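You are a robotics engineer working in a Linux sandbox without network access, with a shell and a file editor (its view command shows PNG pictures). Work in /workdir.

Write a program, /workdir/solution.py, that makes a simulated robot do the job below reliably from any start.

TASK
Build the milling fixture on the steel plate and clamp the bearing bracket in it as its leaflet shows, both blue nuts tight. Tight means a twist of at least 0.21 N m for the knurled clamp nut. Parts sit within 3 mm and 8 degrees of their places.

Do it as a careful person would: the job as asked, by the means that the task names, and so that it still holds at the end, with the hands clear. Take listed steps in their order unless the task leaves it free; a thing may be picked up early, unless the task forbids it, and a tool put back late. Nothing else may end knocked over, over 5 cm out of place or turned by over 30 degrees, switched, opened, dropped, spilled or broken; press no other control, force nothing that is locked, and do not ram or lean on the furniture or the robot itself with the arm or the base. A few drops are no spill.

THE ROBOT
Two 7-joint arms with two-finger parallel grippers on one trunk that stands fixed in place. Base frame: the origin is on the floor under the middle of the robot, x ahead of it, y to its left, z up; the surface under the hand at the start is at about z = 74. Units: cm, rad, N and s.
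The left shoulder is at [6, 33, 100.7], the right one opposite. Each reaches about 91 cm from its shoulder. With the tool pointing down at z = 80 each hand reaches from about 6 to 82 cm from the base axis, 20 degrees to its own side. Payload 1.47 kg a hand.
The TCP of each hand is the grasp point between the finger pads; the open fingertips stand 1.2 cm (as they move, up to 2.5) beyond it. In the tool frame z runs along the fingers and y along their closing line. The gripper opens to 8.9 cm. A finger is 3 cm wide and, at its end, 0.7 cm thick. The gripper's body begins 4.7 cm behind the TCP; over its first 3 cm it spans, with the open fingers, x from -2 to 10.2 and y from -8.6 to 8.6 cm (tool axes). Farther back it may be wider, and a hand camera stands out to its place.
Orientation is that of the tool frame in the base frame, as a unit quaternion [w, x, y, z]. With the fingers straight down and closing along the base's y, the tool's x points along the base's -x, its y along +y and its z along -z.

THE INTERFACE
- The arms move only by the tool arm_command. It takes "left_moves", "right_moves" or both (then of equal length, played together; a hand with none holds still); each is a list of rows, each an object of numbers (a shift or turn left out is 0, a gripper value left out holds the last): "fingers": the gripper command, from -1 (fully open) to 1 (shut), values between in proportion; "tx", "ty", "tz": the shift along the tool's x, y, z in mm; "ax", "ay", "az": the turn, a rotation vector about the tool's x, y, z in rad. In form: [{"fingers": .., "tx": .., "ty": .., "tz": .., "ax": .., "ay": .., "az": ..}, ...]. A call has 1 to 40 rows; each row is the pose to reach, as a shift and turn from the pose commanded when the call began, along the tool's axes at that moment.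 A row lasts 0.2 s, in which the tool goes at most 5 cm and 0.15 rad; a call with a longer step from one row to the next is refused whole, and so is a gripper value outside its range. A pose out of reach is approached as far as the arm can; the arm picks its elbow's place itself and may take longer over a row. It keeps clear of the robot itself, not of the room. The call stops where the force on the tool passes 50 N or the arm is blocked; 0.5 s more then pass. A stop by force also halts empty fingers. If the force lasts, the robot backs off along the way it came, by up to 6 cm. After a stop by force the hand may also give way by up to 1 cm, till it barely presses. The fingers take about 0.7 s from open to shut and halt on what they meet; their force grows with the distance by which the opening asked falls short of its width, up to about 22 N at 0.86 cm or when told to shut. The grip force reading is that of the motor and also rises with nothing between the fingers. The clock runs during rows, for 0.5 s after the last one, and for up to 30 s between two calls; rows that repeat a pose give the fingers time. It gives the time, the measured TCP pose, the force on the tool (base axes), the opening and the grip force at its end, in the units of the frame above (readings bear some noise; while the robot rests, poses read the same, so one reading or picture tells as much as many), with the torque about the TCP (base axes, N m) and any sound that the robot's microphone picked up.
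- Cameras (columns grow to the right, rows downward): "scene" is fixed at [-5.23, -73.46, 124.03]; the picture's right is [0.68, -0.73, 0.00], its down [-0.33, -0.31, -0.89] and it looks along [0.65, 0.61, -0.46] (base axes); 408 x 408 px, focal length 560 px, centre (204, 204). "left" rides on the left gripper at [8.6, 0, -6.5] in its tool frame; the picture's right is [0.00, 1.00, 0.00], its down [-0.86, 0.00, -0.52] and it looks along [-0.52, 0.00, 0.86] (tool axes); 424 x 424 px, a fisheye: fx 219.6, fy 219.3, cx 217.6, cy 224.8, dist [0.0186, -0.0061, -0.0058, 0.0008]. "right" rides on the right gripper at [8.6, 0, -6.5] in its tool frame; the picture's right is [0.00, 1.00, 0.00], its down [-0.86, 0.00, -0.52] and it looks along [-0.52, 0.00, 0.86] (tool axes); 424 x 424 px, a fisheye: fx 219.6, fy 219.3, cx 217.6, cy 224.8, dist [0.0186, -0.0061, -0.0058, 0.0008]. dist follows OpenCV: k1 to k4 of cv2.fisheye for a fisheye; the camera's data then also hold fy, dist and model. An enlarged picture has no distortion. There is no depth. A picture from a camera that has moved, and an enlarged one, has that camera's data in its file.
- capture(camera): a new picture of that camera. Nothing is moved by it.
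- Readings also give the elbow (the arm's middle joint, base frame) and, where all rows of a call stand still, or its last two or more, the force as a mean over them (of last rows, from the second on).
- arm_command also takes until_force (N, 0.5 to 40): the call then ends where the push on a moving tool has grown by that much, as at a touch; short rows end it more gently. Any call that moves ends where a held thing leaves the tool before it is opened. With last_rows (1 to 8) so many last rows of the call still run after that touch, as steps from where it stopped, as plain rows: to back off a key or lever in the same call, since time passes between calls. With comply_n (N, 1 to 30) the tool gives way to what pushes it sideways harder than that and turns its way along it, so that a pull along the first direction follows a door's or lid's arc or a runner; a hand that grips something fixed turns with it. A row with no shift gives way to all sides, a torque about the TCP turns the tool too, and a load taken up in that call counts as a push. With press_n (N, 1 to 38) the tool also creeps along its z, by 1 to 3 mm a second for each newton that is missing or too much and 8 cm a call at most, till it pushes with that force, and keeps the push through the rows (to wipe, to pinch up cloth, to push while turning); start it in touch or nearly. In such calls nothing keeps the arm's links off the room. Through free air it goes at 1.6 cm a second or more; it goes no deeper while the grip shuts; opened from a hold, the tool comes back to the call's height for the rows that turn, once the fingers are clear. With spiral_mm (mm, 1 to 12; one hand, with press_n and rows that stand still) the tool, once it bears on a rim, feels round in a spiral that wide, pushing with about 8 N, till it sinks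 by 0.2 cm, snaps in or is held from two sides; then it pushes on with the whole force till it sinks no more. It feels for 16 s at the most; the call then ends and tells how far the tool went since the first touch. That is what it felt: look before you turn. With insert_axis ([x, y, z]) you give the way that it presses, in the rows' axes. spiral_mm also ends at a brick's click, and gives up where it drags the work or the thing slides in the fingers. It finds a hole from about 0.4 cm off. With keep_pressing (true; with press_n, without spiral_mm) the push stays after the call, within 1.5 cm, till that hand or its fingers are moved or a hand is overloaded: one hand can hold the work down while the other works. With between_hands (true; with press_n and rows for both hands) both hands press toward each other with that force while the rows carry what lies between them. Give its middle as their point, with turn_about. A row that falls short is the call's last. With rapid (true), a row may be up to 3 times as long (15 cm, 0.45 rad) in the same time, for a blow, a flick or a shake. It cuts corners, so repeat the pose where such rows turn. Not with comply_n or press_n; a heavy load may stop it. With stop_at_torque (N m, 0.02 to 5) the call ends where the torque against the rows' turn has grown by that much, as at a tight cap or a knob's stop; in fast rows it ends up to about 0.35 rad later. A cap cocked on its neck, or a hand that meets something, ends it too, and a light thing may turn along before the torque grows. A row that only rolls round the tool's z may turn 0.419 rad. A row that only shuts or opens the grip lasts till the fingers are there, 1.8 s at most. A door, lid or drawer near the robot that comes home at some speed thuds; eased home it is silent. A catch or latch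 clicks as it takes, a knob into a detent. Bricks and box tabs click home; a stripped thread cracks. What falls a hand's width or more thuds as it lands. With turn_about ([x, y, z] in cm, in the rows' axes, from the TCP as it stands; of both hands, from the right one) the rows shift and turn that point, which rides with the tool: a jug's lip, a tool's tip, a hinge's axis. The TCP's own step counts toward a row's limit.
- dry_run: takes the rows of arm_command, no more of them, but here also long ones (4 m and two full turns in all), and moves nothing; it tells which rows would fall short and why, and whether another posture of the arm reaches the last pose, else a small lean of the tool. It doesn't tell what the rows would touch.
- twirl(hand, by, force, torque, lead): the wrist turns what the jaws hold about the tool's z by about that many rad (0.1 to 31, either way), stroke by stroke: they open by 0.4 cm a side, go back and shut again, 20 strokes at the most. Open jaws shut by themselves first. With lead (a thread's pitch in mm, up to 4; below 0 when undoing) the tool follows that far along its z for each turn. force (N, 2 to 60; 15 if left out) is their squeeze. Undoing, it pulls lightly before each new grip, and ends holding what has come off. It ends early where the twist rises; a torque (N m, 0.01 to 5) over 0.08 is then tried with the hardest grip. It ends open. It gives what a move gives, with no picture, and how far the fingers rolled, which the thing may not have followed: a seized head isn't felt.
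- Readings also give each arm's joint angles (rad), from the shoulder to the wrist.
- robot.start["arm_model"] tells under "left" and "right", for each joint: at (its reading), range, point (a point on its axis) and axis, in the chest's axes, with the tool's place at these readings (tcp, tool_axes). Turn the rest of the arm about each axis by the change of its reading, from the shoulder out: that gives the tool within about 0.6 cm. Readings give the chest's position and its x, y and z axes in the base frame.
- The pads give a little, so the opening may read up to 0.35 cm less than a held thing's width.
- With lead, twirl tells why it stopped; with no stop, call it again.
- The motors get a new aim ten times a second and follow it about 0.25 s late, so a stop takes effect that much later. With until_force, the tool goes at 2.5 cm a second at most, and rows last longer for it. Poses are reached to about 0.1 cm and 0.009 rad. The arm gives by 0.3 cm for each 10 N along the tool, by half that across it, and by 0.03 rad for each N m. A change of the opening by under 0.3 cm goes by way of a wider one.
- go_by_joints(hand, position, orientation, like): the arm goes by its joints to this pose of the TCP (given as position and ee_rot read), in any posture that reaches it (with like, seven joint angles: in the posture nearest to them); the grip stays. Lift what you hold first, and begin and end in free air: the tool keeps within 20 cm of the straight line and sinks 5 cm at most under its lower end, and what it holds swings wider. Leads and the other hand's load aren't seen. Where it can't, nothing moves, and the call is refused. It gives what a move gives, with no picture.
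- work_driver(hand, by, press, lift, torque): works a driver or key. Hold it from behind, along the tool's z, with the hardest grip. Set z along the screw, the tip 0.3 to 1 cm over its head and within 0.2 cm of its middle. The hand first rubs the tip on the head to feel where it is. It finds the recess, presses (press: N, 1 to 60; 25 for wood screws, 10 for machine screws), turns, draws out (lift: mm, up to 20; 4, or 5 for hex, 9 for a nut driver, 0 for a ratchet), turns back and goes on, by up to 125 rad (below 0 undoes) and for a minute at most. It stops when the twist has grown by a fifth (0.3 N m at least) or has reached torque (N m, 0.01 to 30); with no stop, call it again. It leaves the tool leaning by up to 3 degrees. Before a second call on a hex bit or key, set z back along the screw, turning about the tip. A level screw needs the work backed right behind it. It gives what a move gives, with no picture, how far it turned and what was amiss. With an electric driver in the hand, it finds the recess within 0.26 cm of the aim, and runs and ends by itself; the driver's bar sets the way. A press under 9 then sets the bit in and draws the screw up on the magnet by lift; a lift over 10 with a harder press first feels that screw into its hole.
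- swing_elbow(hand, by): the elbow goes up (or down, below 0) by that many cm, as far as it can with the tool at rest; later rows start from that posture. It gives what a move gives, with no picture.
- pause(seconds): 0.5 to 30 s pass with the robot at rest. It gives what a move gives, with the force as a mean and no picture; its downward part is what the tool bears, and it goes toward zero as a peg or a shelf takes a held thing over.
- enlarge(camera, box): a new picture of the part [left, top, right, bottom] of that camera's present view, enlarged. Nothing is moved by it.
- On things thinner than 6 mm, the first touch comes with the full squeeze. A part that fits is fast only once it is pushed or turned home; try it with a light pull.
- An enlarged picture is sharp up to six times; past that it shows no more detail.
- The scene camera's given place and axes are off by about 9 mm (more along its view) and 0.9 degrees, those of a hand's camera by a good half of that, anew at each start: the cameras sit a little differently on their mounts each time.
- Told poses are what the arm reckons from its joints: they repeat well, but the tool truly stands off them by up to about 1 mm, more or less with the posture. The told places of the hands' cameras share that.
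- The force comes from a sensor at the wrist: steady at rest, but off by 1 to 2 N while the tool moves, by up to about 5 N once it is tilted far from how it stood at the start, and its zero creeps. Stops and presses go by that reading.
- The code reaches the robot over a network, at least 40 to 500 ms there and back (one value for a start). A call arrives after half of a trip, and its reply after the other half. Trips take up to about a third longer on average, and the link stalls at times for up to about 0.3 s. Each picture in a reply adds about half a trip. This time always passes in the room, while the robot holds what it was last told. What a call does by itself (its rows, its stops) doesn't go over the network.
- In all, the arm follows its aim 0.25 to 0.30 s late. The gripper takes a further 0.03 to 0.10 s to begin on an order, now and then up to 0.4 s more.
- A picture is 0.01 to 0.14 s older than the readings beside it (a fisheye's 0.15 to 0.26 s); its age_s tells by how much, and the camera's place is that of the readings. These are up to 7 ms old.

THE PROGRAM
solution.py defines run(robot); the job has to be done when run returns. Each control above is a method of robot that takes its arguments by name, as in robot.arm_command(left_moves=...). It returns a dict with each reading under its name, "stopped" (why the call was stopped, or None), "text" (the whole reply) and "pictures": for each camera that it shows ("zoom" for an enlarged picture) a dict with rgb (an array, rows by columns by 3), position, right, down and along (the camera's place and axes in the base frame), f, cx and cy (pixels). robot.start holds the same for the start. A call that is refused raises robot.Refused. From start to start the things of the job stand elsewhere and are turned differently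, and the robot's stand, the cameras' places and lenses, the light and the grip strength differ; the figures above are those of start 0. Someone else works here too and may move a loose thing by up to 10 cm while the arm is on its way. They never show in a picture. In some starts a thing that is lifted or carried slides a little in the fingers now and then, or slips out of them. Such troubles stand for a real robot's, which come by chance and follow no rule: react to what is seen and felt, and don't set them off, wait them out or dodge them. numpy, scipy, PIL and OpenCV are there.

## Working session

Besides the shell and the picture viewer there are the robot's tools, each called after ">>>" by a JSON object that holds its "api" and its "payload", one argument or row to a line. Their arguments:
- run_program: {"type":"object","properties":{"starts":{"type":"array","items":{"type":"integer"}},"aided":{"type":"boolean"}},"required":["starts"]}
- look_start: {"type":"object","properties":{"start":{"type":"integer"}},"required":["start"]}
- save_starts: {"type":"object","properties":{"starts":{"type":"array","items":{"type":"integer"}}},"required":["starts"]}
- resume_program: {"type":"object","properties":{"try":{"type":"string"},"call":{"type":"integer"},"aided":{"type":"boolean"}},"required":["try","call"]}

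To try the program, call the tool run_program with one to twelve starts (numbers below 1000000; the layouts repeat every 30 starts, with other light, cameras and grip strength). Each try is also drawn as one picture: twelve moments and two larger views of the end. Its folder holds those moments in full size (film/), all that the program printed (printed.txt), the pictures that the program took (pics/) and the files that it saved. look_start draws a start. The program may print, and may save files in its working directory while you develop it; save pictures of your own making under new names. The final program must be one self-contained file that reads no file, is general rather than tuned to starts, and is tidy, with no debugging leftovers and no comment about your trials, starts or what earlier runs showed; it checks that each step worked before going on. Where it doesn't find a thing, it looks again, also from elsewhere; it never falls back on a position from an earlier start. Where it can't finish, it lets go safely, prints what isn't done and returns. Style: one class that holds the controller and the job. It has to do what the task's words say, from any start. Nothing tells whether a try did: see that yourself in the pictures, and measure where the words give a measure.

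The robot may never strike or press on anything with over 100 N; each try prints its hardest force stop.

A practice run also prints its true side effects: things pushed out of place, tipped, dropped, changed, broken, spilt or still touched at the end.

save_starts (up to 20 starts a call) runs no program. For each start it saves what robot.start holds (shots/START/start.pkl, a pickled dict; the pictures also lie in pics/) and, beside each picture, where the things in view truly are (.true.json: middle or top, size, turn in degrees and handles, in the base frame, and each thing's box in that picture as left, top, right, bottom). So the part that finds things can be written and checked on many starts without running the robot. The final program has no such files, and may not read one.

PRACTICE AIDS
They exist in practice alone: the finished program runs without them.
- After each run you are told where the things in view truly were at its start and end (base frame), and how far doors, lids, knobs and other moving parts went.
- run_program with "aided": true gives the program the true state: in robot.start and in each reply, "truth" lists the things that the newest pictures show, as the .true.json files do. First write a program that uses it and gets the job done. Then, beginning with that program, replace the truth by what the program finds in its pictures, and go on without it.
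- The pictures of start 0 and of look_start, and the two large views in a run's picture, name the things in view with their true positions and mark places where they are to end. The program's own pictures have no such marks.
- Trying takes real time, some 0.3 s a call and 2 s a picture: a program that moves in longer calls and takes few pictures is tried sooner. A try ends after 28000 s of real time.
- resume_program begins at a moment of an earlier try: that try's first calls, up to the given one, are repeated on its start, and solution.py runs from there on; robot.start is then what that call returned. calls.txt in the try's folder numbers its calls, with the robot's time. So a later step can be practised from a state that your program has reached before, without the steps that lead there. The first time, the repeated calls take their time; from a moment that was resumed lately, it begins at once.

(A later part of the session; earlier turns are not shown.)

```bash
cd /workdir; ls dev dev/src; wc -l dev/src/*.py; cat dev/build.sh
```

```text
dev:
after.sh
base.py
build.sh
cal.pkl
collect.py
data.py
leaf.png
lib.py
lib_b.py
m.png
m2.png
m30.png
m48.png
m_bracket.png
m_nut.png
m_pad.png
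m_pin.png
m_post.png
m_strap.png
m_washer.png
mont.py
mosaic.py
res_nut.pkl
res_pad.pkl
res_pin.pkl
res_post.pkl
src
src_v1
src_v2
src_v3
src_v4
src_v5
src_v6
src_v7a
src_v7b
src_v7c
st.py
st_b.py
sum_cases.py
t_black.py
t_c3.py
t_cal.py
t_cal2.py
t_cases.py
t_chain.py
t_chain2.py
t_col.py
t_det.py
t_dim.py
t_fail.py
t_flip.py
t_hold.py
t_id.py
t_mos.py
t_one.py
t_ov.py
t_pads.py
t_par.py
t_plan.py
t_plan2.py
t_rack.py
t_rec.py
t_recal.py
t_shape.py
t_states.py
t_strap.py
t_strap_b.py
t_tiles.py
t_under.py
t_weak.py
t_z.py
tiles.py
truth.py
v0.py

dev/src:
a_geometry.py
b_vision.py
c_robot.py
x_drop.py
x_prep.py
z_debug.py
  340 dev/src/a_geometry.py
  399 dev/src/b_vision.py
  929 dev/src/c_robot.py
   24 dev/src/x_drop.py
    8 dev/src/x_prep.py
  111 dev/src/z_debug.py
 1811 total
#!/bin/bash
# build.sh clean | build.sh debug [tail.py|-] [state.z]
cd /workdir/dev/src
if [ "$1" = clean ]; then cat a_*.py b_*.py c_*.py > /workdir/solution.py; else
  cat a_*.py b_*.py c_*.py z_debug.py > /workdir/solution.py
  if [ -n "$2" ] && [ "$2" != - ]; then cat $2 >> /workdir/solution.py; fi
  if [ -n "$3" ]; then echo "_STATE = '$(base64 -w0 /workdir/$3)'" >> /workdir/solution.py; fi
fi
python3 -c "import ast;ast.parse(open('/workdir/solution.py').read())" && wc -l /workdir/solution.py
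```

```bash
cd /workdir; cat dev/src/a_geometry.py
```

```text
"""Builds the milling fixture on the steel plate and clamps the bearing bracket in it.

The hand cameras are calibrated on the plate, and every part is found by fitting a model of its edges to pictures.
Grasps are chosen against a height map of the bench; a part that cannot go straight to its place is set down and
taken again. Lengths are in cm. A pose is a 4 x 4 matrix; a course is a tool pose as (x, y, z, heading, pitch, roll).
The plate's frame has its origin in the middle of the plate's top, x to the right and y away from the robot.
"""
from contextlib import suppress
from itertools import product
from types import SimpleNamespace as Record

import cv2
import numpy as np
from scipy.spatial.transform import Rotation

cv2.setNumThreads(1)


# ---------------------------------------------------------------- geometry

UP = np.array([0.0, 0.0, 1.0])
TOOL_DOWN = np.diag([1.0, -1.0, -1.0])


def turn(x=0.0, y=0.0, z=0.0):
    return cv2.Rodrigues(np.array([x, y, z], float))[0]


def frame(origin=(0, 0, 0), axes=np.eye(3)):
    pose = np.eye(4)
    pose[:3, :3], pose[:3, 3] = axes, origin
    return pose


def apply(pose, points):
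    return np.asarray(points, float) @ pose[:3, :3].T + pose[:3, 3]


def invert(pose):
    return frame(-pose[:3, 3] @ pose[:3, :3], pose[:3, :3].T)


def nudge(step):
    return frame(step[:3], turn(*step[3:]))


def raised(pose, height):
    return frame(height * UP) @ pose


def apart(a, b):
    return np.linalg.norm(a[:3, 3] - b[:3, 3])


def slant(pose):
    return np.arccos(np.clip(pose[2, 2], -1, 1))


def tool_pose(course):
    return frame(course[:3], turn(z=course[3]) @ turn(y=-course[4]) @ turn(x=course[5]) @ TOOL_DOWN)


def course_of(tool, near_heading):
    heading, pitch, roll = Rotation.from_matrix(tool[:3, :3] @ TOOL_DOWN).as_euler("ZYX")
    heading += 2 * np.pi * round((near_heading - heading) / (2 * np.pi))
    return np.r_[tool[:3, 3], heading, -pitch, roll]


def subdivide(courses, shift, angle):
    """The courses after the first, with enough between them that no step is longer than shift or angle."""
    steps = []
    for a, b in zip(courses, courses[1:]):
        heading, pitch, roll = np.abs(b - a)[3:]
        count = np.ceil(max(np.linalg.norm((b - a)[:3]) / shift, np.hypot(heading + roll, pitch) / angle, 1))
        steps += list(np.linspace(a, b, int(count) + 1)[1:])
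    return steps


def lattice(*axes):
    return np.array(list(product(*axes)), float)


def spaced(low, high, spacing):
    return np.linspace(low, high, int(np.ceil((high - low) / spacing - 1e-6)) + 1)


def box_skin(xs, ys, zs, spacing):
    points = lattice(*(spaced(*sorted(limits), spacing) for limits in (xs, ys, zs)))
    return points[((points == points.min(0)) | (points == points.max(0))).any(1)]


def leanings(degrees, count):
    """Axes tilted by each of the angles, toward up to count sides."""
    return [turn(z=side) @ turn(y=tilt) for tilt in np.radians(degrees)
            for side in np.linspace(0, 2 * np.pi, max(1, round(count * np.sin(tilt))), endpoint=False)]


# ---------------------------------------------------------------- shapes
# A shape has edges (points with their tangents), convex pieces and a test for what lies inside it.
# A turned shape also has flanks: its profile, from which the outline for any eye is worked out.

def ring(centre, radius, spacing):
    angle = np.linspace(0, 2 * np.pi, max(8, int(2 * np.pi * radius / spacing)), endpoint=False)
    cos, sin, zero = np.cos(angle), np.sin(angle), np.zeros_like(angle)
    return np.c_[centre + radius * np.c_[cos, sin, zero], -sin, cos, zero]


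def line(start, end, spacing):
    way = np.subtract(end, start)
    length = np.linalg.norm(way)
    count = max(1, round(length / spacing))
    share = (np.arange(count)[:, None] + 0.5) / count
    return np.c_[start + share * way, np.tile(way / length, (count, 1))]


def turned(profile, bore=0.0, spacing=0.12):
    """A shape from (radius, height) pairs listed upward."""
    radii, heights = np.array(profile, float).T
    rings = [ring((0, 0, z), r, spacing) for r, z in profile]
    bores = [ring((0, 0, z), bore, spacing) for z in heights[[0, -1]] if bore]
    flanks = [line((r0, 0, z0), (r1, 0, z1), spacing)
              for (r0, z0), (r1, z1) in zip(profile, profile[1:]) if z1 - z0 > 0.2]

    def inside(points):
        radius = np.hypot(points[..., 0], points[..., 1])
        return (radius >= bore) & (radius < np.interp(points[..., 2], heights, radii, 0, 0))

    return Record(edges=np.vstack(rings + bores), flanks=np.vstack(flanks), inside=inside,
                  pieces=[np.vstack(pair)[:, :3] for pair in zip(rings, rings[1:])])


def blocks(prisms, holes, spacing=0.2):
    """A shape from prisms (anticlockwise x, z corners; half width) and rims of holes (x, y, z, radius)."""
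    edges = [ring(hole[:3], hole[3], 0.6 * spacing) for hole in holes]
    walls = []
    for corners, half in prisms:
        planes = [(0, 1, 0, half), (0, -1, 0, half)]
        for (x0, z0), (x1, z1) in zip(corners, corners[1:] + corners[:1]):
            edges += [line((x0, y, z0), (x1, y, z1), spacing) for y in (-half, half)]
            edges.append(line((x0, -half, z0), (x0, half, z0), spacing))
            planes.append((z0 - z1, 0, x1 - x0, x0 * z1 - x1 * z0))
        walls.append(np.array(planes))

    def inside(points):
        flat = points.reshape(-1, 3).T
        return np.any([(planes[:, :3] @ flat > -planes[:, 3:]).all(0) for planes in walls], 0).reshape(points.shape[:-1])

    return Record(edges=np.vstack(edges), flanks=None, inside=inside,
                  pieces=[np.array([(x, y, z) for x, z in corners for y in (-half, half)]) for corners, half in prisms])


def pillars(places, radius, *heights):
    return [np.vstack([ring((x, y, z), radius, 0.1)[:, :3] for z in heights]) for x, y in places]


def rectangle(half, bottom, top):
    return [(-half, bottom), (half, bottom), (half, top), (-half, top)]


def edges_facing(shape, eye):
    """The edges and outlines of a shape that show from an eye in the shape's own frame."""
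    edges = shape.edges
    if shape.flanks is not None:
        r, z, dr, dz = shape.flanks[:, [0, 2, 3, 5]].T
        cos = (r + (eye[2] - z) * dr / dz) / max(np.hypot(*eye[:2]), 1e-6)
        r, z, dr, dz, cos = (a[np.abs(cos) < 1] for a in (r + 0.003, z, dr, dz, cos))
        for side in (-1, 1):
            angle = np.arctan2(eye[1], eye[0]) + side * np.arccos(cos)
            x, y = np.cos(angle), np.sin(angle)
            edges = np.vstack([edges, np.c_[r * x, r * y, z, dr * x, dr * y, dz]])
    rays = eye - edges[:, :3]
    rays /= np.linalg.norm(rays, axis=1, keepdims=True)
    steps = 0.05 + 4.5 * np.linspace(0, 1, 16) ** 2
    return edges[~shape.inside(edges[:, None, :3] + rays[:, None] * steps[:, None]).any(1)]


# ---------------------------------------------------------------- the robot

SHOULDERS = {"right": np.array([6, -33, 100.7]), "left": np.array([6, 33, 100.7])}
PARKED = {"right": np.array([45, -56, 100, -0.53, 0, 0]), "left": np.array([45, 56, 100, 0.53, 0, 0])}
ELBOW_UP = [-0.53, 0.1, 0, 1.9, 0, 1.3, 0]
FULL_OPENING, FINGER_PLAY = 8.88, 1.05
WRIST_LENGTH, WRIST_OFFSET, ARM_LENGTH = 24.7, 7.6, 64.4
CAMERA = frame((8.6, 0, -6.5), turn(y=-0.545) @ turn(z=np.pi / 2))


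def fingertip(width):
    """How far the fingertips stand beyond the TCP at this opening."""
    return np.sqrt(5.5 ** 2 - (width / 2 - 0.9) ** 2) - 3.0


def finger_boxes(width):
    tip, face = fingertip(width), width / 2
    return [box for side in (-1, 1) for box in (
        ((-1.5, 1.5), (side * face, side * (face + 0.7)), (tip - 4.0, tip)),
        ((-0.8, 0.8), (side * (face + 0.7), side * (face + 1.25)), (tip - 4.5, tip - 0.9)))]


def hand_points(width):
    """Points on the fingers, and sparser ones on the rest of the hand, in the tool's frame."""
    tip = fingertip(width)
    fingers = np.vstack([box_skin(*box, 0.55) for box in finger_boxes(width)])
    fingers[(np.abs(fingers[:, 0]) == 1.5) & (fingers[:, 2] == tip)] *= [0.92, 1, 1 - 0.12 / tip]
    span = min(8.6, 5.2 + width / 2)
    body = np.vstack([box_skin((-1.3, 1.3), (-span, span), (tip - 7.1, tip - 4.5), 1.35),
                      box_skin((-3.3, 3.3), (-4.9, 4.9), (-12, -4.7), 2.5),
                      box_skin((-5.6, -2.5), (-1.8, 1.8), (-13, -7.3), 1.9),
                      box_skin((4.5, 9.6), (-2, 2), (-8, -5.6), 2.1),
                      lattice([11.4], (-2, 0, 2), (-8.6, -10.5)),
                      lattice((-4, 0, 4), (-4, 0, 4), (-16, -22, -28))])
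    return fingers, body


def arm_strain(hand, tools, swing_limit=2.6, slack=0.0):
    """A cost for each tool pose that grows toward the limits of the arm, and is infinite beyond them."""
    pointing = tools[:, :3, 2]
    wrist = tools[:, :3, 3] - WRIST_LENGTH * pointing - SHOULDERS[hand]
    along = (wrist * pointing).sum(1)
    across = np.linalg.norm(wrist - along[:, None] * pointing, axis=1)
    stretch = np.hypot(across - WRIST_OFFSET, along)
    swing = np.arccos(np.clip((wrist * tools[:, :3, 0]).sum(1) / across, -1, 1))
    tilt = np.arccos(np.clip(-pointing[:, 2], -1, 1))
    possible = (stretch < ARM_LENGTH + slack) & (wrist[:, 0] > 12) & (across > 15) & (swing <= swing_limit) & (tilt < 1.2 + slack)
    return np.where(possible, 1.2 * tilt ** 2 + 0.05 * swing ** 3 + 0.8 * np.exp(stretch - ARM_LENGTH), np.inf)


# ---------------------------------------------------------------- the kit

PLATE_TOP = 76.8
TABLE, BOARD, RACK = -2.8, -2.0, -0.4
TABLE_FRONT, TABLE_SIDE = -24.1, 44
STUDS, STUD_TOP, NUT_HEIGHT = [(-7.4, 0), (7.4, 0)], 5.1, 5.02
PAD_HOLES = [(-4, 1.7), (-4, -1.7), (4, 0)]
PIN_HOLES = [(1.2, 1.8), (-1.2, -1.8)]
POST_HOLES = [(-10.6, 0), (10.6, 0)]
PLATE_HOLES = PAD_HOLES + PIN_HOLES + POST_HOLES + list(product((-10.6, -4, 4, 10.6), (-5, 5)))
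WASHER_PEGS = [(18, -7), (23.5, -7)]
PLATE = blocks([(rectangle(12.75, BOARD, 0), 6.76)], [(x, y, 0, 0.555) for x, y in PLATE_HOLES], 0.35)
PLATE.edges = PLATE.edges[PLATE.edges[:, 2] > -1e-6]
BOARD_BLOCK = lattice((-33.8, 33.8), (-19.8, 9.8), (TABLE, BOARD))
RACK_BLOCK = lattice((-31.5, -17.5), (-11.5, 4.5), (BOARD, RACK))
RACK_HOLES = list(product((-29.4, -24.4, -19.4), (2.4, -3.6, -9.6)))
LABEL_BLOCK = lattice((-5.2, 5.2), (-7, -5.3), (BOARD, 0))
LETTERING = lattice((-6.6, 6.6), (-19.4, -17.4), [BOARD])
NEXT_BENCH = lattice((-66, -47), (-25, 45), (TABLE, 3))
PEGS = pillars(WASHER_PEGS, 0.7, BOARD, -1.2)
UPRIGHTS = PEGS + pillars(STUDS, 0.4, 0, STUD_TOP) + pillars(STUDS, 0.75, 0, 0.7)
HOLES = pillars(PLATE_HOLES, 0.7, 0) + pillars(RACK_HOLES, 0.7, RACK)
ACROSS, ALONG, END_TO_END = (0, 0, 0), (0, 0, np.pi / 2), (np.pi / 2, 0, 0)


def list_grasps(shape, faces):
    """Tool poses in a part's frame that hold it by one of its pairs of faces (width, facing, x range, z range)."""
    grasps, is_round = [], shape.flanks is not None
    for width, facing, xs, zs in faces:
        contact = lattice(spaced(*xs, 0.1), [0], spaced(*zs, 0.1))
        middle = contact.mean(0)
        share = 0.1 if is_round else 0.006
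        hand = np.vstack(hand_points(width + 0.2))
        pitches = [0] if is_round and facing == END_TO_END else np.radians(np.arange(-180, 180, 10))
        for pitch, aside, depth in product(pitches, (0, -0.6, 0.6, -1.1, 1.1), (0.15, 0.35, 0.55, 0.8, 1.1)):
            axes = turn(y=-pitch) @ TOOL_DOWN
            tool = frame(middle - axes @ [aside, 0, fingertip(width) - depth], axes)
            x, _, z = apply(invert(tool), contact).T
            cover = np.clip(np.minimum(1.5 - np.abs(x), fingertip(width) - z) / 0.5, 0, 1).sum() * share
            tool = frame(axes=turn(*facing)) @ tool
            if cover > 0.4 * min(zs[1] - zs[0], 1.2) and not shape.inside(apply(tool, hand)).any():
                grasps.append((tool, width, 0.6 / min(cover, 1.4) + 0.35 * abs(aside) + (width > 7)))
    return Record(**dict(zip(("tools", "widths", "costs"), map(np.array, zip(*grasps)))))


def spins(count):
    return np.array([frame(axes=turn(z=2 * np.pi * i / count)) for i in range(count)])


def kind_of_part(name, shape, colour, area, faces, places, entry, turns, flips=(), alike=None, gap=0.0, stroke=0.0):
    """area: what it covers from above; places: (x, y, z, heading) on the plate; entry: how far above its place it
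    first meets its mate; turns: the attitudes in which it may be found; flips: the axes (x, y, z, height) about which
    half a turn leaves it looking much the same; alike: the turns of it that serve as well, unless it is round; gap: how far above
    its place it is let go; stroke: how far the hand has to turn it there."""
    points = np.vstack(shape.pieces)
    return Record(name=name, shape=shape, colour=colour, area=area, grasps=list_grasps(shape, faces), entry=entry,
                  places=[frame(place[:3], turn(z=place[3])) for place in places], turns=turns, gap=gap, stroke=stroke,
                  flips=[frame((0, 0, 2 * height), turn(*np.pi * np.array(axis))) for *axis, height in flips],
                  round=alike is None, alike=spins(24) if alike is None else np.array(alike), points=points,
                  skin=shape.edges[::len(shape.edges) // 90, :3], radius=np.linalg.norm(points, axis=1).max())


def make_kit():
    """The kinds of part, in the order of the leaflet."""
    def peg(length, profile):
        return turned([(r, z - length / 2) for r, z in [(0.35, 0), (0.5, 0.15), (0.5, 1.2)] + profile])

    def at(holes, height):
        return [(x, y, height, 0) for x, y in holes]

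    def round_faces(length, *belts):
        return [(width, ACROSS, (0, 0), zs) for width, zs in belts] + [(length, END_TO_END, (0, 0), (-0.25, 0.25))]

    def rolled(*leans):
        return [turn(z=heading) @ turn(y=pitch) @ turn(x=roll) for heading in np.radians(range(0, 180, 6))
                for roll, pitch in [(0.35, 0), (-0.35, 0), *leans]]

    tumbled = leanings((0, 75, 90, 105, 180), 24)
    pad = peg(2.6, [(0.9, 1.2), (0.9, 2.5), (0.8, 2.6)])
    pin = peg(4.3, [(0.75, 1.2), (0.75, 2.4), (0.49, 2.4), (0.49, 3.82), (0.28, 4.3)])
    post = peg(4.3, [(1.0, 1.2), (1.0, 3.52), (0.4, 3.52), (0.4, 3.98), (0.27, 4.3)])
    bracket = blocks([(rectangle(5.2, -1.7, -0.78), 2.8), (rectangle(2.79, -0.78, 1.7), 0.96)],
                     [(x, y, -0.78, 0.56) for x, y in PIN_HOLES] + [(x, 0, 1.7, 0.48) for x in (-1.6, 0, 1.6)])
    strap = blocks([([(-3.95, -0.6), (3.95, -0.6), (3.95, -0.1), (2.28, 0.6), (-3.95, 0.6)], 1.2)],
                   lattice((-2.88, 0.35), [0], (-0.6, 0.6), [0.49]))
    seam = [(2.28, -1.2, 0.6), (2.28, -1.2, -0.6), (2.28, 1.2, -0.6), (2.28, 1.2, 0.6)]
    strap.edges = np.vstack([strap.edges, *(line(start, end, 0.2) for start, end in zip(seam, seam[1:]))])
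    washer = turned([(1.08, -0.3), (1.08, 0.3)], 0.49, 0.08)
    nut = turned([(1.0, -0.9), (1.0, -0.41), (1.44, -0.28), (1.44, 0.76), (1.36, 0.9)], 0.41)
    quarter = np.pi / 2
    return [
        kind_of_part("rest pad", pad, "gold", 2.5, round_faces(2.6, (1.8, (-0.1, 1.2)), (1.0, (-1.15, -0.15))),
                     at(PAD_HOLES, 0.1), 1.2, tumbled, [(1, 0, 0, 0.55)]),
        kind_of_part("locating pin", pin, "steel", 1.0,
                     round_faces(4.3, (1.5, (-0.95, 0.25)), (1.0, (0.3, 1.6)), (1.0, (-2.0, -1.0))),
                     at(PIN_HOLES, 0.95), 1.2, tumbled, [(1, 0, 0, -0.35)]),
        kind_of_part("heel post", post, "red", 3.0, round_faces(4.3, (2.0, (-0.95, 1.35)), (1.0, (-2.0, -1.0))),
                     at(POST_HOLES, 0.95), 1.2, tumbled, [(1, 0, 0, 0.21)]),
        kind_of_part("bearing bracket", bracket, "steel", 50,
                     [(1.92, ACROSS, (-2.7, 2.7), (-0.3, 1.7)), (5.58, ALONG, (-0.9, 0.9), (-0.3, 1.7))],
                     [(0, 0, 3.1, 0)], 1.7, rolled((0, 0.3), (0, -0.3), *product((0, np.pi, 2.2, -2.2), [0])), alike=spins(2)),
        kind_of_part("clamping strap", strap, "black", 17,
                     [(width, (0, 0, heading + back), xs, (-0.6, 0.6)) for back in (0, np.pi)
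                      for width, heading, xs in ((2.4, 0, (-2.0, 2.0)), (7.9, quarter, (-1.2, 1.2)))]
                     + [(1.2, (roll, 0, 0), (-2.0, 2.0), (-1.2, 1.2)) for roll in (quarter, -quarter)],
                     [(-7.75, 0, 2.92, 0), (7.75, 0, 2.92, np.pi)], 2.8,
                     rolled(*product((0, quarter), (0, 0.25, -0.25, 0.5, -0.5))), np.eye(3, 4),
                     alike=[frame(axes=turn(x=roll)) for roll in (0, 0.06, -0.06, 0.12, -0.12)]),
        kind_of_part("thick washer", washer, "steel", 3.0, [(2.15, ACROSS, (0, 0), (-0.3, 0.3))], at(STUDS, 3.82), 1.6,
                     leanings((0, 25, 55, 90), 16), gap=0.5),
        kind_of_part("clamp nut", nut, "blue", 5.0, round_faces(1.8, (2.9, (-0.3, 0.8))), at(STUDS, NUT_HEIGHT), 1.0,
                     leanings((0, 28, 60, 90, 120, 180), 16), [(1, 0, 0, 0.25)], stroke=1.55)]
```

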